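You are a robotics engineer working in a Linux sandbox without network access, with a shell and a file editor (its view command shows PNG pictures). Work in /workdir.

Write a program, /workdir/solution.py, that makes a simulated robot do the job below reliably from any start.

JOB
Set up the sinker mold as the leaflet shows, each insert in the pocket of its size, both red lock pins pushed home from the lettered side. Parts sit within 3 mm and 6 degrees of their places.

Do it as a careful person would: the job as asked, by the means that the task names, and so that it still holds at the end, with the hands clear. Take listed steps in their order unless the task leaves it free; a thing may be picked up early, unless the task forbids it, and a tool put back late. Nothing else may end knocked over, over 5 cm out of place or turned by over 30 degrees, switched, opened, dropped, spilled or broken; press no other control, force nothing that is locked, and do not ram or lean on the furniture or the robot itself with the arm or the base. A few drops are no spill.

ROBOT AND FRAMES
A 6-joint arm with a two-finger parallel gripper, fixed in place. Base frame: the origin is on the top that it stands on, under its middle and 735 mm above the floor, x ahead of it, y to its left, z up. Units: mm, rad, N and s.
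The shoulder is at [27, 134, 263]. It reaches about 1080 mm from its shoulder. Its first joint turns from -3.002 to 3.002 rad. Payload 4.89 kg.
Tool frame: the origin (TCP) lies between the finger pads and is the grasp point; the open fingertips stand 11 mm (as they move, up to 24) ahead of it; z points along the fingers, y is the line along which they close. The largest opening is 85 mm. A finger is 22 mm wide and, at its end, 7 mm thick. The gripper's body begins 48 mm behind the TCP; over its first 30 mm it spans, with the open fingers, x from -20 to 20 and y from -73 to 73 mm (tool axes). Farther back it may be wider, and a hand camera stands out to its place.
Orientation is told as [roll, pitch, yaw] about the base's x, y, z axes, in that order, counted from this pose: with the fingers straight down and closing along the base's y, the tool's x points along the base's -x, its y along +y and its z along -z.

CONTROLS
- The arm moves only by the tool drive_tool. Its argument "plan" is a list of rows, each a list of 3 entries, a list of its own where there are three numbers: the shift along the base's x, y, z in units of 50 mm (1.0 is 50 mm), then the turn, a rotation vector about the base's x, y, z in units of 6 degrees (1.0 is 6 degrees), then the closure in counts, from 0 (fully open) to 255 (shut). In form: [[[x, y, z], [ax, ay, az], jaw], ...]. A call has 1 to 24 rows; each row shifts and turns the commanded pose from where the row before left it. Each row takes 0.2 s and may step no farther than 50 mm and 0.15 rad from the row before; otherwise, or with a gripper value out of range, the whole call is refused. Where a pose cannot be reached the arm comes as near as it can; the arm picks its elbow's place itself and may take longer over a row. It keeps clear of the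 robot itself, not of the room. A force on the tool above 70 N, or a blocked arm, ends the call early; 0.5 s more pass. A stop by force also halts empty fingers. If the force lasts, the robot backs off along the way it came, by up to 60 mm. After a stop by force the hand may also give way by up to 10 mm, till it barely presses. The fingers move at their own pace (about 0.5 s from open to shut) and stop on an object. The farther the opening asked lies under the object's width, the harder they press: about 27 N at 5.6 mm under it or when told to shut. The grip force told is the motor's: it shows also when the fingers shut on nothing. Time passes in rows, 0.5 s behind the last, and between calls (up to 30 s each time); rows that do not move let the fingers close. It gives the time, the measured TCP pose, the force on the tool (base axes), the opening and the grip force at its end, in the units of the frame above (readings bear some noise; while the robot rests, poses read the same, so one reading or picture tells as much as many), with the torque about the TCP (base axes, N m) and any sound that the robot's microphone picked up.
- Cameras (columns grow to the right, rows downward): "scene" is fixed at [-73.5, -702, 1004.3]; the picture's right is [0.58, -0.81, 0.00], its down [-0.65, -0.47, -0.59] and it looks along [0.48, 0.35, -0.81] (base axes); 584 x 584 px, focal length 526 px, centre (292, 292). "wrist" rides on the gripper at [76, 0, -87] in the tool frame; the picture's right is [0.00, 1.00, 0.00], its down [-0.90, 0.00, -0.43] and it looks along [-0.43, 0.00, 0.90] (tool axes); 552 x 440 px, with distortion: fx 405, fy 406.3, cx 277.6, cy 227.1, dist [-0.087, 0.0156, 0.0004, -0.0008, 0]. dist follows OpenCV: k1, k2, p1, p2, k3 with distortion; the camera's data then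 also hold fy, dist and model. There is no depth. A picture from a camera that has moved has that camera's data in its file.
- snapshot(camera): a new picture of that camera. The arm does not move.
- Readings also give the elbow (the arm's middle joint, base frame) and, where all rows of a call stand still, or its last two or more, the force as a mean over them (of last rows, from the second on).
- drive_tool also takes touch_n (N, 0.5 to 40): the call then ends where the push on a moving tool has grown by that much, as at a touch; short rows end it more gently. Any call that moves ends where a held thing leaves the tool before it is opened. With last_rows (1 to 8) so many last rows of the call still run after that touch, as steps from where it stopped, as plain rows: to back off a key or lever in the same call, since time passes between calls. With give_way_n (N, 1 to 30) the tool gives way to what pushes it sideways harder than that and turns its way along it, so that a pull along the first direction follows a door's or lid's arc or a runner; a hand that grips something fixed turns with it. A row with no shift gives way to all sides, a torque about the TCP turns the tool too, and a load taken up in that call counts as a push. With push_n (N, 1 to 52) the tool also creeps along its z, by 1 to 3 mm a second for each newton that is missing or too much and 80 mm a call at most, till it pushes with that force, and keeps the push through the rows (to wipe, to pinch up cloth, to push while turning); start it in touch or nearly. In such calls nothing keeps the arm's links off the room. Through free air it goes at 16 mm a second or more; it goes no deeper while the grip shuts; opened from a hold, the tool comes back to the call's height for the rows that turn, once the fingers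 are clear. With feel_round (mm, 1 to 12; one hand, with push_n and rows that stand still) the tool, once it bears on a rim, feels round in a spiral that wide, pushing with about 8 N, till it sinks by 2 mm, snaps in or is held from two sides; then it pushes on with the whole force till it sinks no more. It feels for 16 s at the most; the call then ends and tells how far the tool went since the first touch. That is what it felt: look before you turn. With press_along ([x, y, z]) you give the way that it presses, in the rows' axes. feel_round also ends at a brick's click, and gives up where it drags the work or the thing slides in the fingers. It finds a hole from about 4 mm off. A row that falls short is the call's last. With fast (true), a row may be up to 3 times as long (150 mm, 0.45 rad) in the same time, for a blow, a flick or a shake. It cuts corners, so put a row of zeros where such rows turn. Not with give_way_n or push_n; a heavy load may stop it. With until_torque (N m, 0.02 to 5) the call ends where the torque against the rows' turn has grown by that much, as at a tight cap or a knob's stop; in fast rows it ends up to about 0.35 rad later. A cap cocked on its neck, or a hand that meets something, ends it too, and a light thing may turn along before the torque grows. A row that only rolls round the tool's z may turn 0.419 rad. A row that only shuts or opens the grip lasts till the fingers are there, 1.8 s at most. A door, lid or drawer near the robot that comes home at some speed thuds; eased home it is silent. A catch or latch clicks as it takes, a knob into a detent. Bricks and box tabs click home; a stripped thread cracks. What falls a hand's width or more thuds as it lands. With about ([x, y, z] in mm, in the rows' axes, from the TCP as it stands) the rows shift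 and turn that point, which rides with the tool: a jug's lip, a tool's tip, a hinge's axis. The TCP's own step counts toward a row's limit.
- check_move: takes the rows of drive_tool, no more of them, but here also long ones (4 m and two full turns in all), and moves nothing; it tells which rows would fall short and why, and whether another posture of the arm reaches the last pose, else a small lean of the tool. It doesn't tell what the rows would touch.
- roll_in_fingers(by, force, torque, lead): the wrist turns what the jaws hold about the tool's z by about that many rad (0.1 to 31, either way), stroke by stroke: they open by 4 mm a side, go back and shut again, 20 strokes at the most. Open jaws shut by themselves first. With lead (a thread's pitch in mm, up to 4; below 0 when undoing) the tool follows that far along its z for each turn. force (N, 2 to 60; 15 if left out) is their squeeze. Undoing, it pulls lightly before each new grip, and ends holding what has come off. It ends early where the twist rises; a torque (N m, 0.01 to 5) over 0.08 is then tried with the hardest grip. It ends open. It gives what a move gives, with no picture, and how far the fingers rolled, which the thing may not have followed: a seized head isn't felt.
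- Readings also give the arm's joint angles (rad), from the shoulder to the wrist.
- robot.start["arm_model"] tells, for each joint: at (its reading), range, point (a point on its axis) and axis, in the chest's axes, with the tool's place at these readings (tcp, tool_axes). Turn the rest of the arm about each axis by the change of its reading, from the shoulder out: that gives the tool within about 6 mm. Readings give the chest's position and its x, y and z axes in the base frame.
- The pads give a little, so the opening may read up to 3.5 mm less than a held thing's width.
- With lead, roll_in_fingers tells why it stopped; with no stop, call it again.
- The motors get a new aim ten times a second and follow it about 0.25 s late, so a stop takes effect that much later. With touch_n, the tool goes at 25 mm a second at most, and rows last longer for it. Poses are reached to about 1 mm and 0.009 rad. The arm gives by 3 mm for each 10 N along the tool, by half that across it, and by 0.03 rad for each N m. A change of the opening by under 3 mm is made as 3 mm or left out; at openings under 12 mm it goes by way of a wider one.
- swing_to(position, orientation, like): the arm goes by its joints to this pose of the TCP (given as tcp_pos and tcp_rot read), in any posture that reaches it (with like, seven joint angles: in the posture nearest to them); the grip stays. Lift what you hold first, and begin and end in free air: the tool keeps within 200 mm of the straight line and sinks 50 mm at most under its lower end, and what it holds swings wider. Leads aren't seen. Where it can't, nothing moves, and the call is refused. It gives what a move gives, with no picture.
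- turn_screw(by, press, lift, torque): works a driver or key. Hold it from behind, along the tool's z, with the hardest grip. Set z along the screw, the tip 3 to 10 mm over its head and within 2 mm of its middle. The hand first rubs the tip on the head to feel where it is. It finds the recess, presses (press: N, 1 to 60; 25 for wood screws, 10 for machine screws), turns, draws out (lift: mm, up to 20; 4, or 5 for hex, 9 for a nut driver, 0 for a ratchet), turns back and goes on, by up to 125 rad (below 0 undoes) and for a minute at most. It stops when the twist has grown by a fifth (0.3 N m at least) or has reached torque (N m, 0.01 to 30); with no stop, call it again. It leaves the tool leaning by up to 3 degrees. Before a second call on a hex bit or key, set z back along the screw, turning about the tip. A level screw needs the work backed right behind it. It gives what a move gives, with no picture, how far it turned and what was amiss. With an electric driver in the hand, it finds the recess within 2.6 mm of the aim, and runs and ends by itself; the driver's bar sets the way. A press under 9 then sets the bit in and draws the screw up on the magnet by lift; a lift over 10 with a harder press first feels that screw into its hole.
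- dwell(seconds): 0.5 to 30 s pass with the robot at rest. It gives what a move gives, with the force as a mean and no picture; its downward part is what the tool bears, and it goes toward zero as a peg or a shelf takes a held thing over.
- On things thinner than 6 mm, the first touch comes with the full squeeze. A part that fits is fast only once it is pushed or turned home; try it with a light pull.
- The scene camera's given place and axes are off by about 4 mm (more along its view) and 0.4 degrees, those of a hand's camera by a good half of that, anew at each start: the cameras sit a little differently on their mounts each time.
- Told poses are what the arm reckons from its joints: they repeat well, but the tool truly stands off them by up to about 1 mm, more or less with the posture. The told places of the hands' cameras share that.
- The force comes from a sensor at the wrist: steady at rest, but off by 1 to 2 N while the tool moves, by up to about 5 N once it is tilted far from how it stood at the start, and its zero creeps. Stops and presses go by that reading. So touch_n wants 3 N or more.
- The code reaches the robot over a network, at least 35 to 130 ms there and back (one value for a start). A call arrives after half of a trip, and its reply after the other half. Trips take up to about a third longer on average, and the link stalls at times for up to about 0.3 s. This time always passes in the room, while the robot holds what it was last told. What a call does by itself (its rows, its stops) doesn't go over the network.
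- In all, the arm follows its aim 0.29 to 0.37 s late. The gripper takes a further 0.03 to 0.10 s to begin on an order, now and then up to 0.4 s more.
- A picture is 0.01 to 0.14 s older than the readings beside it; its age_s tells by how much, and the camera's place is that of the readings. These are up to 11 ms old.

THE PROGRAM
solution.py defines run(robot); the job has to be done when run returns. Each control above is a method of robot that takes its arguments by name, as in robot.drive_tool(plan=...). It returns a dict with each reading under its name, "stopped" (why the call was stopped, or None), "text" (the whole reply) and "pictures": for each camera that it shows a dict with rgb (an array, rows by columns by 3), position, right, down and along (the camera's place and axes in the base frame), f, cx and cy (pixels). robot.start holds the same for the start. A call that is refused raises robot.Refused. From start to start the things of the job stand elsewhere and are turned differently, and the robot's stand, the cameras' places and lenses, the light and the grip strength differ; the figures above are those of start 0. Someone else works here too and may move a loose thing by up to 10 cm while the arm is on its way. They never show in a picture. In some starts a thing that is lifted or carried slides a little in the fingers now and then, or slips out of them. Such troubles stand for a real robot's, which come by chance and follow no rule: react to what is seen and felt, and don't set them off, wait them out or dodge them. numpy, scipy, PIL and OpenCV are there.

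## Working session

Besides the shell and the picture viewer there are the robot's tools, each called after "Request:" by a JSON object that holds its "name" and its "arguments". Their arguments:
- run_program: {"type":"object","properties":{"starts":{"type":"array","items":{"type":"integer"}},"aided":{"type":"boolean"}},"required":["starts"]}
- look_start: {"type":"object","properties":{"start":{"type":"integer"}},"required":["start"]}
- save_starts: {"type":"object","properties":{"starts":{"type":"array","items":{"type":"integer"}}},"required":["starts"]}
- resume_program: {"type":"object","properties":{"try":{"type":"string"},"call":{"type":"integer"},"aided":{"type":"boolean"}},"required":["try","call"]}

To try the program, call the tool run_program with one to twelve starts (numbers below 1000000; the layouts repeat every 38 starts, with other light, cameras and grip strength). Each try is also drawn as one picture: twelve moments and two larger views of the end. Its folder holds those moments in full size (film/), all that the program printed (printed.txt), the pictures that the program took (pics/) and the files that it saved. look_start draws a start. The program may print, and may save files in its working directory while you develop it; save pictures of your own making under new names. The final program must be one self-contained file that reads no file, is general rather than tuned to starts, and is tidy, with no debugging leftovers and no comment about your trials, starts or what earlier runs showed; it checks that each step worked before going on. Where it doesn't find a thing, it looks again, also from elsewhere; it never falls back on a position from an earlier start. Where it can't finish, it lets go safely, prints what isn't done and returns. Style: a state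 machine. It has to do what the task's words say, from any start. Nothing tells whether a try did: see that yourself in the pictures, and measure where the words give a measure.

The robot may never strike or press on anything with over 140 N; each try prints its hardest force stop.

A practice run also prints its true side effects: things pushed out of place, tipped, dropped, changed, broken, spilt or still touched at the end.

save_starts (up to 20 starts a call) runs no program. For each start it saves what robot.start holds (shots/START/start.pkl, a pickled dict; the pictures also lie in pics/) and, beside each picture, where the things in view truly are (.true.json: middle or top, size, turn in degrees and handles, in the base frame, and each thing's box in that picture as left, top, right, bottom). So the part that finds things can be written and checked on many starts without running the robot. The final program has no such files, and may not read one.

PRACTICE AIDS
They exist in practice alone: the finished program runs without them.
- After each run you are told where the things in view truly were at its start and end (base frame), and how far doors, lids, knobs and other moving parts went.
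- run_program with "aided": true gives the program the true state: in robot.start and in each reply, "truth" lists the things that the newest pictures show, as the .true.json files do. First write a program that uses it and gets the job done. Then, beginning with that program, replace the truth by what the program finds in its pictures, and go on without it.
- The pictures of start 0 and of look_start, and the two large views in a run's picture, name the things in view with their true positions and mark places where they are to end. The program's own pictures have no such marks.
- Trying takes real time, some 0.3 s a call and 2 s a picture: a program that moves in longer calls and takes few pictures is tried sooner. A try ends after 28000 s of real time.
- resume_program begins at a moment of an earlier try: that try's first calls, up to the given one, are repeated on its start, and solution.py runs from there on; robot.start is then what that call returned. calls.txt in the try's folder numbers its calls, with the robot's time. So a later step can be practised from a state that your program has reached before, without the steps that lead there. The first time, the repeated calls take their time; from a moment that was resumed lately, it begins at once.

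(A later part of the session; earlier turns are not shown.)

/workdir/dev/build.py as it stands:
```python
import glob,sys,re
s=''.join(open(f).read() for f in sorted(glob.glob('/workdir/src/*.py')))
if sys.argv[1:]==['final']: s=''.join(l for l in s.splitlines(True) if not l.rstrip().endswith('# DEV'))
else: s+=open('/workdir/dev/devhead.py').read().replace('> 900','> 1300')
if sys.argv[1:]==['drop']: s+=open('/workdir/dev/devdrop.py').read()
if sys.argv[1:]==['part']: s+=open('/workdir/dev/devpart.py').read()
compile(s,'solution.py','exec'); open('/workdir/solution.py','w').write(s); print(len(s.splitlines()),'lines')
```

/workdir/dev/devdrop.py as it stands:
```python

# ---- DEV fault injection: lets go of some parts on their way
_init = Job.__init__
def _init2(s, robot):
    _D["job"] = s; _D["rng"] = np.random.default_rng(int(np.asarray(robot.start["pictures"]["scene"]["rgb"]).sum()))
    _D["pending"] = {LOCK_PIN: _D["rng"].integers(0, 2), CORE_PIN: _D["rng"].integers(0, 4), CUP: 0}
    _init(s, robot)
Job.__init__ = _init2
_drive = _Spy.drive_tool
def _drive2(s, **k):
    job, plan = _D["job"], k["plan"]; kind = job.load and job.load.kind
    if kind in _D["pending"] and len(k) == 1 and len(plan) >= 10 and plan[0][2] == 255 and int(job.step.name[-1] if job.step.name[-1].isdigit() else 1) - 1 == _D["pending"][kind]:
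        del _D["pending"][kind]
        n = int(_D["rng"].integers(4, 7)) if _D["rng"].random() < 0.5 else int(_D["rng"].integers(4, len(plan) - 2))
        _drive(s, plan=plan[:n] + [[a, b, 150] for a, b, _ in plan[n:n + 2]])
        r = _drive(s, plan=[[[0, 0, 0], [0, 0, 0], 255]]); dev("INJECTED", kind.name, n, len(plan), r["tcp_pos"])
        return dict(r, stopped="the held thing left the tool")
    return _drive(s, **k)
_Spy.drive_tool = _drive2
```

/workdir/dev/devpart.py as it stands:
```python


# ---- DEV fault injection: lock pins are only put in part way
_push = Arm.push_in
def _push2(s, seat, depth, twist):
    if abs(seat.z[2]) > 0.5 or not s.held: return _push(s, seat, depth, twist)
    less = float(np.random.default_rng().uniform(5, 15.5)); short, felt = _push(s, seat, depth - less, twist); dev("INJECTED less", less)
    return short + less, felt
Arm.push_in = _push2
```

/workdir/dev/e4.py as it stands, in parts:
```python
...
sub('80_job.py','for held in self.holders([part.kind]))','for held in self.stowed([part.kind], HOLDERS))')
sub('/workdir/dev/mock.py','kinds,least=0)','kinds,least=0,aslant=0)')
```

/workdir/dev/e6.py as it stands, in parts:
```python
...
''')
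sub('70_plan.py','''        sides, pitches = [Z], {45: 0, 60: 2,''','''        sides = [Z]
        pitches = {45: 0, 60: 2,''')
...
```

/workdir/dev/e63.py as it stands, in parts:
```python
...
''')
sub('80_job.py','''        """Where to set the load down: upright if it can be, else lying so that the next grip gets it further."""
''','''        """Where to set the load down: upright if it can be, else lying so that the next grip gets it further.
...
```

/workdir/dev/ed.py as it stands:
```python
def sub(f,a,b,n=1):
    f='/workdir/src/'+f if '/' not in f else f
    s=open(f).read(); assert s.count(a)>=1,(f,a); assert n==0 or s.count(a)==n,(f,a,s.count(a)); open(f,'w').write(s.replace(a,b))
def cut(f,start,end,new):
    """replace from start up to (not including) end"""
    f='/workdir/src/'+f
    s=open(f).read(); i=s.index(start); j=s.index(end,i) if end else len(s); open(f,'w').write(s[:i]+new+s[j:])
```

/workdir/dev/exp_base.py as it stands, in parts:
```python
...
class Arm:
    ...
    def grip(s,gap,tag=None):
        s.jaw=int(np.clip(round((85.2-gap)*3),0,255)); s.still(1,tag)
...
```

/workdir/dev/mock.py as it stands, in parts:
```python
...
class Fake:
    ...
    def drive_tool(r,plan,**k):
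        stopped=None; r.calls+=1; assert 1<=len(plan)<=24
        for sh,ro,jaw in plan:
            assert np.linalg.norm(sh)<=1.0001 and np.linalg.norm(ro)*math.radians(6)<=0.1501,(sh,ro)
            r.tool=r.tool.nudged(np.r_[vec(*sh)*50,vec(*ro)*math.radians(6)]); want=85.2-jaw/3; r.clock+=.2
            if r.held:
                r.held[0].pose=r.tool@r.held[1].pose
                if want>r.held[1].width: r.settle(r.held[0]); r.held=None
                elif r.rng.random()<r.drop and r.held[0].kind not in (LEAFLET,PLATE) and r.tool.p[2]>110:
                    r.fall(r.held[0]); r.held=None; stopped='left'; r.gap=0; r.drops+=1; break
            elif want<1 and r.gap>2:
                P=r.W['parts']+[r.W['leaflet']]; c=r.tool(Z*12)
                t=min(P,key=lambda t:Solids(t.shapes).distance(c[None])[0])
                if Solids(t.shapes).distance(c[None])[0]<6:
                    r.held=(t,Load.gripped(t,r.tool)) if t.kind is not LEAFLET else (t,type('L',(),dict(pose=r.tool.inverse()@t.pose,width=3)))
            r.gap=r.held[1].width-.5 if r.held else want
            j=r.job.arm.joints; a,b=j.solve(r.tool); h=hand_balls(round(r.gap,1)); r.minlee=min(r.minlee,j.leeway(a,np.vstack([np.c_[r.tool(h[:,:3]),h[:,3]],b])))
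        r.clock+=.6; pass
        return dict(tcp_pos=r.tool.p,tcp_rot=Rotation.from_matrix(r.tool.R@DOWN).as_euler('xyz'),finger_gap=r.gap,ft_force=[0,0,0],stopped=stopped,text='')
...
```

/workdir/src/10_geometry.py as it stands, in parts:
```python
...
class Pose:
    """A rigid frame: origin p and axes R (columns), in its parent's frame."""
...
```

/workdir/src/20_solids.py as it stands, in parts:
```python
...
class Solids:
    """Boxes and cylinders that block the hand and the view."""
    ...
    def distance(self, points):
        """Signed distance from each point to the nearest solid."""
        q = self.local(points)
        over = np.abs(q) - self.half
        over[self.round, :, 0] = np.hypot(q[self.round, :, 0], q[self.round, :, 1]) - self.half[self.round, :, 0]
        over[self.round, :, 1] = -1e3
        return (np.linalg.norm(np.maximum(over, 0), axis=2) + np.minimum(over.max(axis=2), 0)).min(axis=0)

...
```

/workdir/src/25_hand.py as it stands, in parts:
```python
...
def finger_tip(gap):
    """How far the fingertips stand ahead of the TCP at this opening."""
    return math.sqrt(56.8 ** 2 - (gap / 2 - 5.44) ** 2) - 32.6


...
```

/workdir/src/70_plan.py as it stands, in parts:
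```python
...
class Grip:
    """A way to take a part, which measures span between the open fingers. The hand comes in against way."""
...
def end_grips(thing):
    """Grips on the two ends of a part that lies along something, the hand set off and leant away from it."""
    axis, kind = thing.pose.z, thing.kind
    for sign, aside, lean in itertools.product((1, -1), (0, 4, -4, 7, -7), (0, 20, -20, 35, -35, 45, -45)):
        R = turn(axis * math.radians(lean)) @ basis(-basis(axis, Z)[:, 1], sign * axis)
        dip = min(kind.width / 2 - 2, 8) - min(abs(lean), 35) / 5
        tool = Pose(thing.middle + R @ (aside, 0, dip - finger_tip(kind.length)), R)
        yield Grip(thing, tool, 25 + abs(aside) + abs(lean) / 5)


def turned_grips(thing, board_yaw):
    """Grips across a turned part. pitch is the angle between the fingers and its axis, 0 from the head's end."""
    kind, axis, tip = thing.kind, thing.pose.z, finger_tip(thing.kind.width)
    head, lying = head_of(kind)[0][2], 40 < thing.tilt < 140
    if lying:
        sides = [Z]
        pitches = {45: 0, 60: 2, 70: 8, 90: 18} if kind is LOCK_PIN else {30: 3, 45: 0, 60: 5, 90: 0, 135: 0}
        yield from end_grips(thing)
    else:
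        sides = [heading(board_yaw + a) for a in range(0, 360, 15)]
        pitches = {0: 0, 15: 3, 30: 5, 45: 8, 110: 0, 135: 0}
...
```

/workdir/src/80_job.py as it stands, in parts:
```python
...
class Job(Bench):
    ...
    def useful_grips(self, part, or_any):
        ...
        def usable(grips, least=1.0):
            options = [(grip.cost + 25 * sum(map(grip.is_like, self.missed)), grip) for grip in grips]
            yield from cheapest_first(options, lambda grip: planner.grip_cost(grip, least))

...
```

```bash
cd /workdir && cat > dev/e64.py <<'EOF'
import sys; sys.path.insert(0,'dev')
from ed import *
cut('70_plan.py','        dip = min(kind.width / 2 - 2, 8) - min','\n\ndef turned_grips','''        # The fingertips pass the axis by dip, as far as their lower corner can without touching down.
        dip = min((kind.width / 2 - 2 - 11 * abs(R[2, 0]) + aside * R[2, 0]) / -R[2, 2], 8)
        if dip > 1:
            tool = Pose(thing.middle + R @ (aside, 0, dip - finger_tip(kind.length)), R)
            yield Grip(thing, tool, 25 + abs(aside) + abs(lean) / 5)
''')
sub('80_job.py','''            options = [(grip.cost + 25 * sum(map(grip.is_like, self.missed)), grip) for grip in grips]
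''','''            tried = [(sum(map(grip.is_like, self.missed)), grip) for grip in grips]
            options = [(grip.cost + 25 * misses, grip) for misses, grip in tried if misses < 2]
''')
sub('/workdir/dev/mock.py','''                t=min(P,key=lambda t:Solids(t.shapes).distance(c[None])[0])
                if Solids(t.shapes).distance(c[None])[0]<6:''','''                c=r.tool(np.array([(x,0,z) for x in range(-10,11,2) for z in range(0,19,2)]))
                t=min(P,key=lambda t:Solids(t.shapes).distance(c).min())
                if Solids(t.shapes).distance(c).min()<1:''')
EOF
python dev/e64.py; (OMP_NUM_THREADS=1 timeout 560 python dev/mock.py 5 0.012 0 22 26 2 4 6 8 10 12 14 16 18 19 > /tmp/m1.txt 2>&1 & OMP_NUM_THREADS=1 timeout 560 python dev/mock.py 6 0.012 0 1 3 5 7 9 11 18 20 22 23 26 33 > /tmp/m2.txt 2>&1; wait); cat /tmp/m1.txt /tmp/m2.txt | grep -vE "slipped|is set up.$" | cut -c1-150
```

```text
  layout 0: clock 542 cpu 14 set_down 3 make_room 0 back_off 0 slide 2 drops 3 leeway 12
  layout 22: clock 611 cpu 60 set_down 6 make_room 0 back_off 0 slide 0 drops 4 leeway 4
Not done (no headway in make_room): core pin 4, pouring cup.
   stuck on core pin board [ 495. -312.    0.] 0.0 local [ 36.63 -83.86  18.9 ] [0.95 0.32 0.  ]
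  layout 26: clock 564 cpu 13 set_down 2 make_room 8 back_off 0 slide 2 drops 2 leeway 24
  layout 2: clock 526 cpu 21 set_down 5 make_room 0 back_off 0 slide 2 drops 3 leeway 17
  layout 4: clock 604 cpu 26 set_down 6 make_room 0 back_off 0 slide 2 drops 4 leeway 5
  layout 6: clock 505 cpu 15 set_down 4 make_room 0 back_off 0 slide 2 drops 1 leeway 17
  layout 8: clock 692 cpu 17 set_down 4 make_room 0 back_off 0 slide 2 drops 6 leeway 5
  layout 10: clock 529 cpu 13 set_down 3 make_room 0 back_off 0 slide 2 drops 3 leeway 17
  layout 12: clock 361 cpu 10 set_down 1 make_room 0 back_off 0 slide 2 drops 0 leeway 4
  layout 14: clock 685 cpu 23 set_down 5 make_room 0 back_off 0 slide 2 drops 7 leeway 2
  layout 16: clock 920 cpu 72 set_down 11 make_room 0 back_off 0 slide 2 drops 10 leeway 1
  layout 18: clock 712 cpu 44 set_down 9 make_room 0 back_off 0 slide 2 drops 5 leeway 1
  layout 19: clock 499 cpu 15 set_down 4 make_room 0 back_off 0 slide 0 drops 3 leeway 1
  layout 0: clock 789 cpu 26 set_down 7 make_room 0 back_off 0 slide 2 drops 8 leeway 1
  layout 1: clock 628 cpu 23 set_down 6 make_room 0 back_off 0 slide 2 drops 6 leeway 8
  layout 3: clock 423 cpu 16 set_down 3 make_room 0 back_off 0 slide 0 drops 1 leeway 8
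  layout 5: clock 460 cpu 27 set_down 5 make_room 0 back_off 0 slide 0 drops 1 leeway 4
  layout 7: clock 833 cpu 71 set_down 11 make_room 0 back_off 0 slide 2 drops 7 leeway 4
  layout 9: clock 639 cpu 18 set_down 4 make_room 0 back_off 0 slide 2 drops 5 leeway 17
  layout 11: clock 447 cpu 11 set_down 2 make_room 0 back_off 0 slide 2 drops 2 leeway 10
  layout 18: clock 781 cpu 40 set_down 9 make_room 0 back_off 0 slide 2 drops 5 leeway 1
  layout 20: clock 538 cpu 43 set_down 5 make_room 0 back_off 0 slide 0 drops 4 leeway 11
  layout 22: clock 419 cpu 58 set_down 4 make_room 0 back_off 0 slide 0 drops 1 leeway 3
Not done (no headway in make_room): core pin 4, pouring cup.
   stuck on core pin board [ 495. -212.    0.] 0.0 local [ 61.06 -75.19  18.9 ] [-0.98 -0.19 -0.  ]
  layout 23: clock 626 cpu 22 set_down 3 make_room 11 back_off 0 slide 0 drops 6 leeway 14
  layout 26: clock 701 cpu 54 set_down 7 make_room 0 back_off 0 slide 2 drops 6 leeway 6
  layout 33: clock 523 cpu 17 set_down 3 make_room 0 back_off 0 slide 2 drops 3 leeway -2
```

```bash
cd /workdir; ls; ls src dev dev/old | head -150; wc -l src/*.py; md5sum solution.py dev/old/final_*.py
```

```text
dev
pics
runs
shots
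solution.py
src
start0
view
dev:
a.txt
arm_v0.py
b.txt
ba0.py
build.py
c.txt
catches.py
cols.npy
core0.py
cups.pkl
devdrop.py
devhead.py
devpart.py
e1.py
e2.py
e3.py
e4.py
e5.py
e6.py
e60.py
e61.py
e62.py
e63.py
e64.py
e7.py
ed.py
exp_base.py
exp_reach.py
exp_twist.py
grid.py
ins.py
last.py
lib.py
log.sh
mock.py
mock0.txt
mock2.txt
mont.py
old
pic.py
replay.py
resume.py
sum.sh
survey.pkl
t1.py
t10.py
t11.py
t12.py
t13.py
t14.py
t15.py
t16.py
t17.py
t2.py
t20.py
t21.py
t22.py
t23.py
t24.py
t25.py
t26.py
t3.py
t30.py
t31.py
t32.py
t33.py
t34.py
t35.py
t36.py
t37.py
t38.py
t39.py
t4.py
t40.py
t41.py
t42.py
t43.py
t44.py
t45.py
t46.py
t47.py
t48.py
t49.py
t5.py
t50.py
t51.py
t52.py
t53.py
t54.py
t55.py
t56.py
t6.py
t60.py
t61.py
t62.py
t63.py
t7.py
t8.py
t9.py
tab.py
tri.py
zoom.py

dev/old:
final_a.py
final_b.py
final_c.py
final_d.py
final_e.py
src016
src019
src020
src025
src026
src027
src031
src034
src040

src:
00_head.py
10_geometry.py
20_solids.py
25_hand.py
30_kinds.py
40_view.py
50_find.py
60_arm.py
70_plan.py
75_bench.py
80_job.py
   17 src/00_head.py
   92 src/10_geometry.py
   60 src/20_solids.py
   31 src/25_hand.py
  149 src/30_kinds.py
  199 src/40_view.py
  198 src/50_find.py
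  187 src/60_arm.py
  242 src/70_plan.py
  203 src/75_bench.py
  445 src/80_job.py
 1823 total
28f567cb8fa38a676e7523ba351124d2  solution.py
a185b43df6f86716eb225ca4de7d4b30  dev/old/final_a.py
4702a9f469ae3556ad82e4c4a472651b  dev/old/final_b.py
b8a1c0b2b0f3f89301d371f638e088e6  dev/old/final_c.py
962fa1237822ea4c6cb4dfc2c12642a7  dev/old/final_d.py
f2272c5d04785665b32abb78eb2d1dd5  dev/old/final_e.py
```

```bash
cd /workdir; python dev/build.py final; awk 'length>120' solution.py | head; wc -l solution.py; sed -n 1,620p solution.py
```

```text
1794 lines
1794 solution.py
"""Sets up the sinker mold: four inserts, the sprue plate, two lock pins, four core pins, the pouring cup.

Every thing is found by its colour and then measured by fitting its edges to the pictures. Each part is
looked at before it is gripped, measured again in the hand, eased into its place and checked there.
Lengths are in mm, forces in N.
"""
import collections
import copy
import functools
import heapq
import itertools
import math

import cv2
import numpy as np
from scipy import ndimage
from scipy.spatial.transform import Rotation


# ---------------------------------------------------------------- geometry

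X, Y, Z = np.eye(3)
DOWN = np.diag([-1.0, 1.0, -1.0])


def vec(*values):
    return np.array(values, float)


def unit(v):
    return v / max(np.linalg.norm(v), 1e-9)


def turn(rotvec):
    return cv2.Rodrigues(np.asarray(rotvec, float))[0]


def rotvec_of(R):
    return Rotation.from_matrix(R).as_rotvec()


def angle(a, b):
    """Angle between two directions, in degrees."""
    return math.degrees(math.acos(np.clip(unit(a) @ unit(b), -1, 1)))


def swing(a, b):
    """Rotation vector of the shortest turn from direction a to direction b."""
    axis = np.cross(a, b)
    if np.linalg.norm(axis) < 1e-6:
        axis = np.cross(a, Y if abs(unit(a)[1]) < 0.9 else X)
    return unit(axis) * math.radians(angle(a, b))


def heading(degrees):
    return vec(math.cos(math.radians(degrees)), math.sin(math.radians(degrees)), 0)


def basis(z, y):
    """The axes with this z, and with y as near to the given one as can be."""
    x = unit(np.cross(y, z))
    return np.c_[x, np.cross(unit(z), x), unit(z)]


class Pose:
    """A rigid frame: origin p and axes R (columns), in its parent's frame."""

    def __init__(self, p=(0, 0, 0), R=np.eye(3)):
        self.p, self.R = np.array(p, float), np.array(R, float)

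    @classmethod
    def level(cls, p, degrees):
        return cls(p, turn(Z * math.radians(degrees)))

    @classmethod
    def along(cls, p, axis):
        return cls(p, turn(swing(Z, axis)))

    x = property(lambda self: self.R[:, 0])
    y = property(lambda self: self.R[:, 1])
    z = property(lambda self: self.R[:, 2])
    yaw = property(lambda self: math.degrees(math.atan2(self.R[1, 0], self.R[0, 0])))

    def __call__(self, points):
        return np.asarray(points, float) @ self.R.T + self.p

    def local(self, points):
        return (np.asarray(points, float) - self.p) @ self.R

    def __matmul__(self, other):
        return Pose(self(other.p), self.R @ other.R)

    def __add__(self, shift):
        return Pose(self.p + shift, self.R)

    def __sub__(self, shift):
        return Pose(self.p - shift, self.R)

    def inverse(self):
        return Pose(-self.p @ self.R, self.R.T)

    def nudged(self, step):
        """Shifted by step[:3] and turned about its origin by step[3:], in the parent's axes."""
        return Pose(self.p + step[:3], turn(step[3:]) @ self.R)


def tool_pose(p, yaw, lean=0.0):
    """The tool at p, its camera facing the heading yaw, its fingers leant forward by lean (degrees)."""
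    return Pose(p, turn(Z * math.radians(yaw)) @ turn(-Y * math.radians(lean)) @ DOWN)


def box(x, y, z):
    """A box from its three (low, high) ranges, as (pose, half sizes, round)."""
    low, high = np.sort(vec(x, y, z), axis=1).T
    return Pose((low + high) / 2), (high - low) / 2, False


def rod(radius, z, x=0.0, y=0.0):
    """A cylinder along z over the range z, as (pose, half sizes, round)."""
    return Pose((x, y, sum(z) / 2)), vec(radius, radius, abs(z[1] - z[0]) / 2), True


def placed(pose, shapes):
    return [(pose @ frame, half, is_round) for frame, half, is_round in shapes]


class Solids:
    """Boxes and cylinders that block the hand and the view."""

    def __init__(self, shapes):
        self.p = np.array([frame.p for frame, _, _ in shapes])
        self.R = np.array([frame.R for frame, _, _ in shapes])
        self.half = np.array([half for _, half, _ in shapes])[:, None]
        self.round = np.array([is_round for _, _, is_round in shapes])

    def local(self, points):
        return (points - self.p[:, None]) @ self.R

    def distance(self, points):
        """Signed distance from each point to the nearest solid."""
        q = self.local(points)
        over = np.abs(q) - self.half
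        over[self.round, :, 0] = np.hypot(q[self.round, :, 0], q[self.round, :, 1]) - self.half[self.round, :, 0]
        over[self.round, :, 1] = -1e3
        return (np.linalg.norm(np.maximum(over, 0), axis=2) + np.minimum(over.max(axis=2), 0)).min(axis=0)

    def clearance(self, balls):
        """The least distance from balls (rows of x, y, z, radius) to the solids."""
        return (self.distance(balls[:, :3]) - balls[:, 3]).min()

    def height(self, point):
        """The height of the highest surface at the point's place on the table."""
        line = vec(*point[:2], 0) + np.outer(np.arange(0.5, 100), Z)
        return line[self.distance(line) < 0, 2].max(initial=-0.5) + 0.5

    def hide(self, points, eye):
        """Which of the points cannot be seen from the eye."""
        q = self.local(points)
        way = self.local(eye[None]) - q + 1e-9
        half = np.maximum(self.half - 1.0, 0.5)
        a, b = (-half - q) / way, (half - q) / way
        enter, leave = np.minimum(a, b), np.maximum(a, b)
        flat, flat_way = q[self.round, :, :2], way[self.round, :, :2]
        speed = (flat_way ** 2).sum(axis=2)
        middle = -(flat * flat_way).sum(axis=2) / speed
        chord = middle ** 2 - ((flat ** 2).sum(axis=2) - half[self.round, :, 0] ** 2) / speed
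        chord = np.where(chord > 0, np.sqrt(np.abs(chord)), -1)
        enter[self.round, :, 0], leave[self.round, :, 0] = middle - chord, middle + chord
        return (np.maximum(enter.max(axis=2), 0) < np.minimum(leave.min(axis=2), 1)).any(axis=0)


# ---------------------------------------------------------------- the hand's shape

def finger_tip(gap):
    """How far the fingertips stand ahead of the TCP at this opening."""
    return math.sqrt(56.8 ** 2 - (gap / 2 - 5.44) ** 2) - 32.6


def finger_shapes(gap):
    """The fingers and their links as boxes in the tool's frame."""
    tip, inner = finger_tip(gap), gap / 2
    shapes = []
    for side in (-1, 1):
        shapes.append(box((-13, 13), (side * (inner - 2), side * (inner + 10)), (tip - 38, tip + 2)))
        shapes.append(box((-9, 9), (side * inner, side * (inner + 18)), (tip - 50, tip - 8)))
        shapes.append(box((-15, 15), (side * (inner + 4), side * (inner + 27)), (tip - 60, tip - 30)))
        shapes.append(box((-20, 20), (side * (inner + 10), side * (50 + 0.6 * inner)), (-70, tip - 42)))
    return shapes


@functools.lru_cache
def hand_balls(gap):
    """The hand with its camera as balls in the tool's frame: rows of x, y, z, radius."""
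    tip, inner = finger_tip(gap), gap / 2
    half = [(x, inner + 3.5, tip - 3.5 - 7 * i, 3.5) for x in (-7.5, 0, 7.5) for i in range(5)]
    half += [(x, inner + y, tip - 0.5, 0.5) for x in (-10.5, 10.5) for y in (0.5, 6.5)]
    half += [(0, inner + 10, tip - 20, 8), (0, inner + 12, tip - 31, 11), (0, inner + 14, tip - 44, 14),
             (0, 28 + 0.6 * inner, (tip - 107) / 2, 18), (0, 44 + 0.22 * inner, -65, 20), (0, 20, -68, 20)]
    body = [(0, 0, -105, 42), (0, 0, -140, 42), (0, 0, -175, 44), (0, 0, -205, 46), (78, 0, -97, 26), (50, 0, -115, 26)]
    return np.vstack([half, vec(*half) * (1, -1, 1, 1), body])


# ---------------------------------------------------------------- the things of the job

def ring(radius, z, x=0.0):
    t = np.linspace(0, 2 * math.pi, 36, endpoint=False)
    return np.c_[x + radius * np.cos(t), radius * np.sin(t), np.full(36, z)]


def patch(x, y, z, count=(7, 3)):
    return vec(*itertools.product(np.linspace(*x, count[0]), np.linspace(*y, count[1]), [z]))


def corners(shape):
    frame, half, _ = shape
    return frame(half * vec(*itertools.product((-1, 1), repeat=3)))


class Kind:
    """A thing's shape in its own frame: solids, convex point clouds for its outline, and edges on its faces.

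    loops are seen from +z, as far as hollow into the solids; under are those seen from -z.
    A part is gripped across width; from above, the fingertips come down to the height grip.
    sink is how deep it stands in a hole of the kit.
    """

    def __init__(self, name, colour, shapes, clouds, loops=(), width=0.0, grip=0.0, sink=0.0, hollow=0.0, under=()):
        self.name, self.colour, self.shapes, self.clouds, self.loops = name, colour, shapes, clouds, loops
        self.width, self.grip, self.sink, self.hollow, self.under = width, grip, sink, hollow, under
        self.points = np.vstack(clouds)
        self.probes = self.points[::6]
        self.length = self.points[:, 2].max()
        self.middle = Z * self.length / 2


def turned(name, colour, pieces, rings, **more):
    """A turned part, tip at its origin, from pieces (radius, start, end, start's chamfer, end's chamfer)."""
    shapes = [rod(r, (a, b)) for r, a, b, _, _ in pieces]
    clouds = [np.vstack([ring(r - ca, a), ring(r, a + ca), ring(r, b - cb), ring(r - cb, b)])
              for r, a, b, ca, cb in pieces]
    return Kind(name, colour, shapes, clouds, [ring(*edge) for edge in rings], 2 * pieces[-1][0], **more)


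def flat(name, colour, half_x, half_y, top, holes, **more):
    """A slab with holes (x, radius) along its middle."""
    slab = box((-half_x, half_x), (-half_y, half_y), (0, top))
    loops = [corners(slab)[[1, 3, 7, 5]]] + [ring(r, top, x) for x, r in holes]
    kind = Kind(name, colour, [slab], [corners(slab)], loops, 2 * half_y, **more)
    kind.probes = patch((-half_x, half_x), (-half_y, half_y), 0, (19, 4))
    return kind


POCKETS, POSTS, BOARD_TOP = (-60, -20, 20, 60), (-94, 94), 12.0
INSERTS = [turned(f"{size} oz insert", "brass", [(r, 0, 36, 1.2, 0.8)], [(r - 4, 36)], grip=20.5, sink=18)
           for size, r in (("1/4", 10), ("1/2", 12), ("1", 14), ("2", 16))]
LOCK_PIN = turned("lock pin", "red", [(3, 0, 40, 1.2, 0), (8, 40, 58, 1, 1.5)], [], grip=42)
CORE_PIN = turned("core pin", "copper", [(2.5, 0, 36, 1.2, 0), (6.9, 36, 58, 0.7, 2)], [], grip=39, sink=26)
CUP = turned("pouring cup", "copper", [(6, 0, 10, 1.3, 0), (11.5, 10, 30, 2.1, 0)], [(11.5, 30), (2.9, 23.8)],
             grip=13, sink=10, hollow=8, under=[ring(2.9, 0), ring(9.4, 10)])
PINS = [LOCK_PIN, CORE_PIN]
ALIKE = {"brass": INSERTS, "red": [LOCK_PIN], "copper": [CORE_PIN, CUP]}
PLATE = flat("sprue plate", "steel", 108, 22, 12, [(x, 3) for x in POCKETS] + [(x, 8.5) for x in POSTS] + [(0, 6.5)])

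BLOCK = flat("mold block", "slate", 108, 30, 30, [(x, kind.width / 2 + 0.5) for x, kind in zip(POCKETS, INSERTS)])
BLOCK.shapes += [rod(8, (30, 76), x) for x in POSTS]
BLOCK.clouds += [np.vstack([ring(8, 30, x), ring(8, 74, x), ring(6, 76, x)]) for x in POSTS]
BLOCK.loops += [ring(6, 76, x) for x in POSTS]

# The board carries two pin racks, two cradles, two bars and a cup holder.
BOARD = flat("board", "green", 280, 140, BOARD_TOP, [])
BOARD.shapes += [box((158, 257), (y - 12, y + 12), (12, 42)) for y in (-75, -15)]
BOARD.shapes += [box((x - 9, x + 9), (67, 102), (12, 27)) for x in (-200, 200)]
BOARD.shapes += [box((x - 3, x + 3), (48, 67), (12, 19)) for x in (-200, 200)]
BOARD.shapes += [box((x - 5, x + 5), (55, 115), (12, 22)) for x in (-60, 40)]
BOARD.shapes += [box((-270, -240), (65, 95), (12, 32))]
BLOCK_ON_BOARD = Pose((0, -35, BOARD_TOP))
HOLDERS = {LOCK_PIN: [Pose((x, 106, 27), basis(-Y, X)) for x in (-200, 200)],
           CORE_PIN: [Pose((x, y, 16)) for x in (180, 235) for y in (-75, -15)]}
# A core pin that slips as it is drawn may catch aslant in the mouth of its hole.
ASLANT = {CORE_PIN: [hole @ Pose(Z * CORE_PIN.sink, turn(0.35 * heading(a))) @ Pose(-Z * 6)
                     for hole in HOLDERS[CORE_PIN] for a in range(0, 360, 45)]}

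# The leaflet is a sheet that leans back over its foot; its origin is the middle of the lower edge.
SHEET = Pose((0, 0, 7), turn(X * math.radians(-30)))
SHEET_SHAPES = placed(SHEET, [box((-210, 210), (0, 3), (0, 297))])
FOOT_SHAPES = [box((-210, 210), (0, 193), (0, 3)), box((-200, 200), (85, 180), (0, 150))]
LEAFLET = Kind("leaflet", "paper", SHEET_SHAPES + FOOT_SHAPES, [corners(SHEET_SHAPES[0])], width=3)

TABLE = box((-2000, 2000), (-2000, 2000), (-100, 0))

# The robot's own body, with the margin that it keeps; the shoulder is given in the first joint's frame.
STAND = Solids([box((-120, 166), (-221, 141), (60, 115)), rod(110, (0, 70)), rod(98, (104, 348), 60),
                rod(40, (104, 1200), -80, -168)])
SHOULDER = Solids(placed(Pose(R=basis(Y, X)), [rod(94, (0, 244))]))


def head_of(kind):
    """The middle of a turned part's coloured piece, and half of that piece's length."""
    frame, half, _ = kind.shapes[-1]
    return frame.p, half[2]


class Thing:
    score = 1.0

    def __init__(self, kind, pose):
        self.kind, self.pose = kind, pose

    middle = property(lambda self: self.pose(self.kind.middle))
    head = property(lambda self: self.pose(head_of(self.kind)[0]))
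    lowest = property(lambda self: self.pose(self.kind.points)[:, 2].min())
    shapes = property(lambda self: placed(self.pose, self.kind.shapes))
    tilt = property(lambda self: angle(self.pose.z, Z))


def shapes_of(things):
    return [shape for thing in things for shape in thing.shapes]


class Step:
    """One part's seat in the block's frame: it enters along -z, for depth mm, with the fingers closing along y.

    base is the thing that it enters; part and base are looked at with the part off the seat by stand_off.
    A part that catches is twisted to and fro by twist degrees.
    """

    def __init__(self, kind, name, seat, depth, base, stand_off):
        self.kind, self.name, self.seat, self.depth = kind, name, seat, depth
        self.base, self.stand_off, self.twist = base, seat.z * depth + stand_off, 0.4 if kind is PLATE else 3.0


def leaflet_steps():
    block, plate = Thing(BLOCK, Pose()), Thing(PLATE, Pose((0, 0, 48)))
    beside, before = vec(0, -42, 14), vec(0, -9, 8)
    steps = [Step(kind, kind.name, Pose((x, 0, 12)), 18, block, beside) for kind, x in zip(INSERTS, POCKETS)]
    steps.append(Step(PLATE, PLATE.name, plate.pose, 28, block, beside))
    for number, x in enumerate(POSTS, 1):
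        steps.append(Step(LOCK_PIN, f"lock pin {number}", Pose((x, 18, 64), basis(-Y, X)), 26, block, before))
    for number, x in enumerate(POCKETS, 1):
        steps.append(Step(CORE_PIN, f"core pin {number}", Pose((x, 0, 24)), 36, plate, beside))
    return steps + [Step(CUP, CUP.name, Pose((0, 0, 50)), 10, plate, beside)]


def assembly(steps):
    """The block with the parts of these steps in it, as one kind of thing."""
    parts = [Thing(BLOCK, Pose())] + [Thing(step.kind, step.seat) for step in steps]
    clouds = [part.pose(cloud) for part in parts for cloud in part.kind.clouds]
    loops = [part.pose(loop) for part in parts for loop in part.kind.loops]
    return Kind("mold", BLOCK.colour, shapes_of(parts), clouds, loops)


# ---------------------------------------------------------------- pictures and edge fitting

def ramp(value, zero, one):
    return np.clip((value - zero) / (one - zero), 0, 1)


def spaced(loop, spacing, start=0.0):
    """Points at even steps round a closed loop."""
    loop = np.vstack([loop, loop[:1]])
    along = np.r_[0, np.cumsum(np.linalg.norm(np.diff(loop, axis=0), axis=1))]
    steps = np.arange(spacing / 2, max(along[-1], spacing), spacing) + start
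    return np.transpose([np.interp(steps, along, column) for column in loop.T])


def colour_masks(rgb):
    """For each colour of the job: how well each pixel matches it, from 0 to 1."""
    red, green, blue = np.log(rgb + 6).transpose(2, 0, 1)
    warm, yellow, light = red - green, green - blue, rgb[..., 1]
    hue = np.degrees(np.arctan2(yellow, warm))
    grey = ramp(np.hypot(warm, yellow), 0.3, 0.16)
    return {"brass": ramp(yellow - 1.1 * warm, 0.33, 0.55) * ramp(warm, 0.04, 0.11),
            "copper": ramp(hue, 58, 49) * ramp(hue, 15, 28) * ramp(warm, 0.12, 0.25),
            "red": ramp(hue, 28, 18) * ramp(warm, 0.3, 0.5),
            "green": ramp(warm, 0.1, 0.02) * ramp(yellow, 0.1, 0.22),
            "slate": grey * ramp(light, 160, 110),
            "steel": grey * ramp(light, 50, 90),
            "paper": grey * ramp(light, 90, 170)}


class View:
    """A picture with its camera. error holds the camera's shift (mm), turn and zoom (hundredths).

    gains even out the light's colour and strength before colours are told apart.
    For the hand's camera, mount is the tool's pose in the camera's frame and gap the fingers' opening.
    """

    def __init__(self, picture, error, gains=1.0, mount=None, gap=None):
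        self.rgb = cv2.GaussianBlur(np.asarray(picture["rgb"], np.float32), (0, 0), 0.7)
        self.told = Pose(picture["position"], np.c_[picture["right"], picture["down"], picture["along"]])
        self.focal = vec(picture["f"], picture.get("fy", picture["f"]))
        self.centre = vec(picture["cx"], picture["cy"])
        self.dist = np.array(picture.get("dist", np.zeros(5)), float)
        self.error, self.masks, self.least_crossing = error, colour_masks(self.rgb * gains), 0.0
        self.tool = mount and self.told @ mount
        self.hand = placed(self.tool, finger_shapes(gap)) if mount else []
        self.free = np.ones(self.rgb.shape[:2], np.float32)
        for shape in self.hand:
            cv2.fillConvexPoly(self.free, cv2.convexHull(self.project(corners(shape)).astype(np.int32)), 0)

    @property
    def camera(self):
        return self.told @ Pose(self.error[:3], turn(self.error[3:6] / 100))

    def edge_maps(self):
        """For eight directions: how clear an edge with that normal lies at or next to each pixel."""
        across, down = (cv2.Sobel(self.rgb, cv2.CV_32F, dx, 1 - dx, scale=0.19) for dx in (1, 0))
        maps = [np.linalg.norm(across * math.cos(a) + down * math.sin(a), axis=2) for a in np.arange(8) * math.pi / 8]
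        light = 25 + self.rgb.max(axis=2)
        return np.array([cv2.GaussianBlur(ramp((maps[i] - maps[i - 4]) / light, 0.015, 0.1), (0, 0), 1.0)
                         for i in range(8)])

    def tinted(self, gains):
        """The same view under other gains."""
        view = copy.copy(self)
        view.masks = colour_masks(self.rgb * gains)
        return view

    def ends_only(self):
        """The same view, blind to edges that run up and down the picture."""
        view = copy.copy(self)
        view.least_crossing = 0.5
        return view

    def project(self, points):
        q = self.camera.local(points)
        depth = np.maximum(q[:, 2], 1.0)
        x, y = np.clip(q[:, 0] / depth, -1.5, 1.5), np.clip(q[:, 1] / depth, -1.5, 1.5)
        k1, k2, p1, p2, k3 = self.dist
        rr = x * x + y * y
        grow = 1 + rr * (k1 + rr * (k2 + rr * k3))
        bent = np.c_[x * grow + 2 * p1 * x * y + p2 * (rr + 2 * x * x),
                     y * grow + p1 * (rr + 2 * y * y) + 2 * p2 * x * y]
        return bent * self.focal * (1 + self.error[6] / 100) + self.centre

    def pixel(self, point):
        return self.project(point[None])[0]

    def on_level(self, pixel, z):
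        """The point at height z that a pixel shows."""
        plain = (np.asarray(pixel, float) - self.centre) / self.focal / (1 + self.error[6] / 100)
        camera = self.camera
        ray = camera.R @ np.r_[cv2.undistortPoints(plain[None, None], np.eye(3), self.dist).ravel(), 1]
        return camera.p + ray * (z - camera.p[2]) / min(ray[2], -1e-3)

    def sees(self, points, shapes=(), border=4):
        pixels = self.project(points)
        seen = ((pixels > border) & (pixels < vec(*self.rgb.shape[1::-1]) - 1 - border)).all(axis=1)
        shapes = list(shapes) + self.hand
        if shapes and seen.any():
            seen[seen] = ~Solids(shapes).hide(points[seen], self.camera.p)
        return seen

    def sample(self, pixels, picture=None):
        pixels = pixels.astype(np.float32)
        return cv2.remap(self.rgb if picture is None else picture, pixels[..., 0], pixels[..., 1], cv2.INTER_LINEAR)

    def outline(self, thing, others):
        """Points on the thing's visible edges, the edges' normals in the picture, and which are silhouette."""
        kind, pose, eye = thing.kind, thing.pose, self.camera.p
        loops = [cloud[cv2.convexHull(self.project(cloud).astype(np.float32), returnPoints=False).ravel()]
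                 for cloud in map(pose, kind.clouds)]
        loops += map(pose, kind.loops) if angle(pose.z, eye - pose(Z * kind.length)) < 80 else ()
        loops += map(pose, kind.under) if angle(-pose.z, eye - pose.p) < 80 else ()
        spacing = max(1.2, np.ptp(kind.points) / 80)
        points, ahead = (np.vstack([spaced(loop, spacing, start) for loop in loops]) for start in (0, 0.2))
        rim = np.arange(len(points)) < sum(len(spaced(loop, spacing)) for loop in loops[:len(kind.clouds)])
        way = self.project(ahead) - self.project(points)
        normals = way[:, ::-1] * (1, -1) / (np.linalg.norm(way, axis=1, keepdims=True) + 1e-9)
        seen = self.sees(points + np.outer(~rim, unit(eye - thing.middle) * kind.hollow), list(others) + thing.shapes)
        seen &= np.abs(normals[:, 1]) >= self.least_crossing
        return points[seen], normals[seen], rim[seen]

    def edges(self, pixels, normals, reach):
        """Along each normal: the offset of the clearest edge within reach, and how clear it is (0 to 1)."""
        steps = np.arange(-round(reach) - 1.5, round(reach) + 1.6, 0.5)
        line, aside = pixels[:, None] + normals[:, None] * steps[:, None], normals[:, None, ::-1] * (0.75, -0.75)
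        left, right = self.sample(line + aside), self.sample(line - aside)
        colours = (left + right) / 2
        change = np.linalg.norm(colours[:, 3:] - colours[:, :-3], axis=2)
        askew = np.linalg.norm(left - right, axis=2)[:, 2:-3]
        light = 25 + 0.5 * (colours[:, 4:-1] + colours[:, 1:-4]).max(axis=2)
        steps = steps[1:-4] + 0.75
        before, here, after = change[:, :-2], change[:, 1:-1], change[:, 2:]
        peak = (here >= before) & (here >= after)
        merit = peak * (here - 1.5 * askew) / light / (1 + (steps / reach) ** 2)
        rows, best = np.arange(len(pixels)), merit.argmax(axis=1)
        before, here, after = before[rows, best], here[rows, best], after[rows, best]
        between = np.clip(0.25 * (before - after) / np.minimum(before - 2 * here + after, -1e-6), -0.5, 0.5)
        return steps[best] + between, ramp(merit[rows, best], 0.005, 0.05)


def support(thing, views, others=()):
    """The share of the thing's visible edges that the pictures bear out, and the number of points tested."""
    marks = [np.zeros(0)]
    for view in views:
        points, normals, rim = view.outline(thing, others)
        if len(points):
            offset, clear = view.edges(view.project(points), normals, 2)
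            slopes = np.c_[normals, rim]
            weighted = slopes.T * clear / (1 + offset ** 2)
            shift = np.linalg.solve(weighted @ slopes + 4 * np.eye(3), weighted @ offset)
            shift = shift.clip((-2, -2, -0.6), (2, 2, 0.6))
            marks.append(clear * np.exp(-(offset - slopes @ shift) ** 2 / 1.5))
    marks = np.concatenate(marks)
    return marks.sum() / max(len(marks), 20), len(marks)


def fit(thing, views, slack, others=(), axes=np.eye(3), reaches=(8, 5, 3, 2, 2), calibrate=False):
    """The thing moved till its edges lie on those of the pictures.

    slack tells how far it may well be off, along (mm) and about (degrees) the given axes.
    Light makes a silhouette look a little thin or thick, so that much is not taken for distance.
    With calibrate, the error of the views' camera is fitted too.
    """
    slack = np.r_[slack[:3], np.radians(slack[3:]), 0.5, [2, 2, 4, 0.5, 0.5, 0.5, 0.1] if calibrate else []]
    total = np.r_[np.zeros(7), views[0].error if calibrate else []]
    for reach in reaches:
        slopes, offsets, weights = [np.zeros((0, len(slack)))], [[]], [[]]
        for view in views:
            points, normals, rim = view.outline(thing, others)
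            if not len(points):
                continue
            pixels = view.project(points)
            offset, clear = view.edges(pixels, normals, reach)
            slope = np.transpose([((view.project(points + 0.1 * axis) - pixels) * normals).sum(axis=1) / 0.1
                                  for axis in axes.T])
            columns = [slope, np.cross((points - thing.middle) @ axes, slope), rim[:, None]]
            for i in range(7 * calibrate):
                view.error[i] += 0.05
                columns.append(((view.project(points) - pixels) * normals).sum(axis=1, keepdims=True) / 0.05)
                view.error[i] -= 0.05
            slopes.append(np.hstack(columns))
            offsets.append(offset)
            weights.append(clear)
        slopes, offsets, weights = np.vstack(slopes), np.concatenate(offsets), np.concatenate(weights)
        step = np.zeros(len(slack))
        for scale in (reach, reach / 2, reach / 4, reach / 4):
            weighted = slopes.T * (0.5 * weights / (1 + ((offsets - slopes @ step) / scale) ** 2))
            step = np.linalg.solve(weighted @ slopes + np.diag(slack ** -2.0), weighted @ offsets - total / slack ** 2)
        step[6] = 0
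        total += step
        R = turn(axes @ step[3:6]) @ thing.pose.R
        thing = Thing(thing.kind, Pose(thing.middle + axes @ step[:3] - R @ thing.kind.middle, R))
        if calibrate:
            views[0].error += step[7:]
    return thing


# ---------------------------------------------------------------- finding things

def border(half_x, half_y, z):
    return np.vstack([patch((-half_x, half_x), (-half_y, half_y), z, (9, 2)),
                      patch((-half_x, half_x), (-half_y / 2, half_y / 2), z, (2, 3))])


def slab_pattern(kind, margin):
    """Where a flat thing's colour should show, and where it should not: (points, colour, weight)."""
    x, y, z = kind.shapes[0][1]
    return [(border(x - margin, y - margin, 2 * z), kind.colour, 1),
            (border(x + margin, y + margin, 2 * z), kind.colour, -1)]


FACE = SHEET @ Pose((0, 0, 148), turn(X * math.pi / 2))
LEAFLET_PATTERN = [(FACE(border(204, 142, 0)), "paper", 1), (FACE(border(218, 156, 0)), "paper", -1)]
BOARD_PATTERN = slab_pattern(BOARD, 12) + [(patch((-230, 130), (-110, 120), BOARD_TOP), "green", 1),
                                           (patch((-80, 80), (-55, -15), 42), "slate", 0.3),
                                           (patch((-80, 60), (75, 95), 34), "steel", 0.3),
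                                           (patch((-150, 150), (220, 290), 110), "paper", 0.5)]


# Places of known colour, each with the colour that it has in plain light.
BOARD_CHART = np.vstack([patch((-230, 140), (-125, -90), BOARD_TOP, (38, 5)),
                         patch((-260, -140), (-80, 40), BOARD_TOP, (12, 12))]), vec(113, 120, 83)
LEAFLET_CHART = FACE(patch((-190, 190), (-130, 130), 0, (30, 20))), vec(170, 170, 168)


def balance(views, thing, chart):
    """The gains that make a thing's colour chart look as in plain light."""
    points, colour = thing.pose(chart[0]), chart[1]
    shown = np.vstack([view.sample(view.project(points)[None])[0][view.sees(points)] for view in views])
    return colour / np.median(shown, axis=0).clip(20) if len(shown) > 40 else 1.0


def scan(views, pattern, around, span):
    """The level pose within span (x, y, degrees) of around where the pattern matches best, and how well."""
    def match(guesses):
        total = np.zeros(len(guesses))
        c, s = np.cos(np.radians(guesses[:, 2:])), np.sin(np.radians(guesses[:, 2:]))
        for points, colour, weight in pattern:
            x, y, z = points.T
            moved = around(np.dstack([guesses[:, :1] + c * x - s * y, guesses[:, 1:2] + s * x + c * y, z + 0 * c]))
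            shown, count = 0, 0
            for view in views:
                pixels = view.project(moved.reshape(-1, 3)).reshape(len(guesses), -1, 2)
                free = view.sample(pixels, view.free)
                shown, count = shown + free * view.sample(pixels, view.masks[colour]), count + free
            total += weight * np.where(count > 0.5, shown / np.maximum(count, 0.5), 0.35).mean(axis=1)
        return total

    dice = np.random.default_rng(0)
    guesses = dice.uniform(-1, 1, (5000, 3)) * span
    for spread in (0.12, 0.08, 0.05, 0.03, 0.015, 0.008):
        best = guesses[np.argsort(-match(guesses))[:40]]
        guesses = np.vstack([best, np.repeat(best, 20, axis=0) + dice.normal(0, spread, (800, 3)) * span])
    scores = match(guesses)
    x, y, yaw = guesses[scores.argmax()]
    return around @ Pose.level((x, y, 0), yaw), scores.max()


def scan_for_board(views):
    """The board's pose and how well it matches, under the best of several guesses at the light's colour."""
    scans = []
    for cast in np.exp(np.outer((0, 0.1, -0.1, 0.2, -0.2), (1, 0, -0.4))):
        evened = [view.tinted(cast * 130 / np.median(view.rgb[..., 1]).clip(10)) for view in views]
        scans.append(scan(evened, BOARD_PATTERN, Pose((450, 0, 0)), (550, 700, 180)))
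    return max(scans, key=lambda found: found[1])
```

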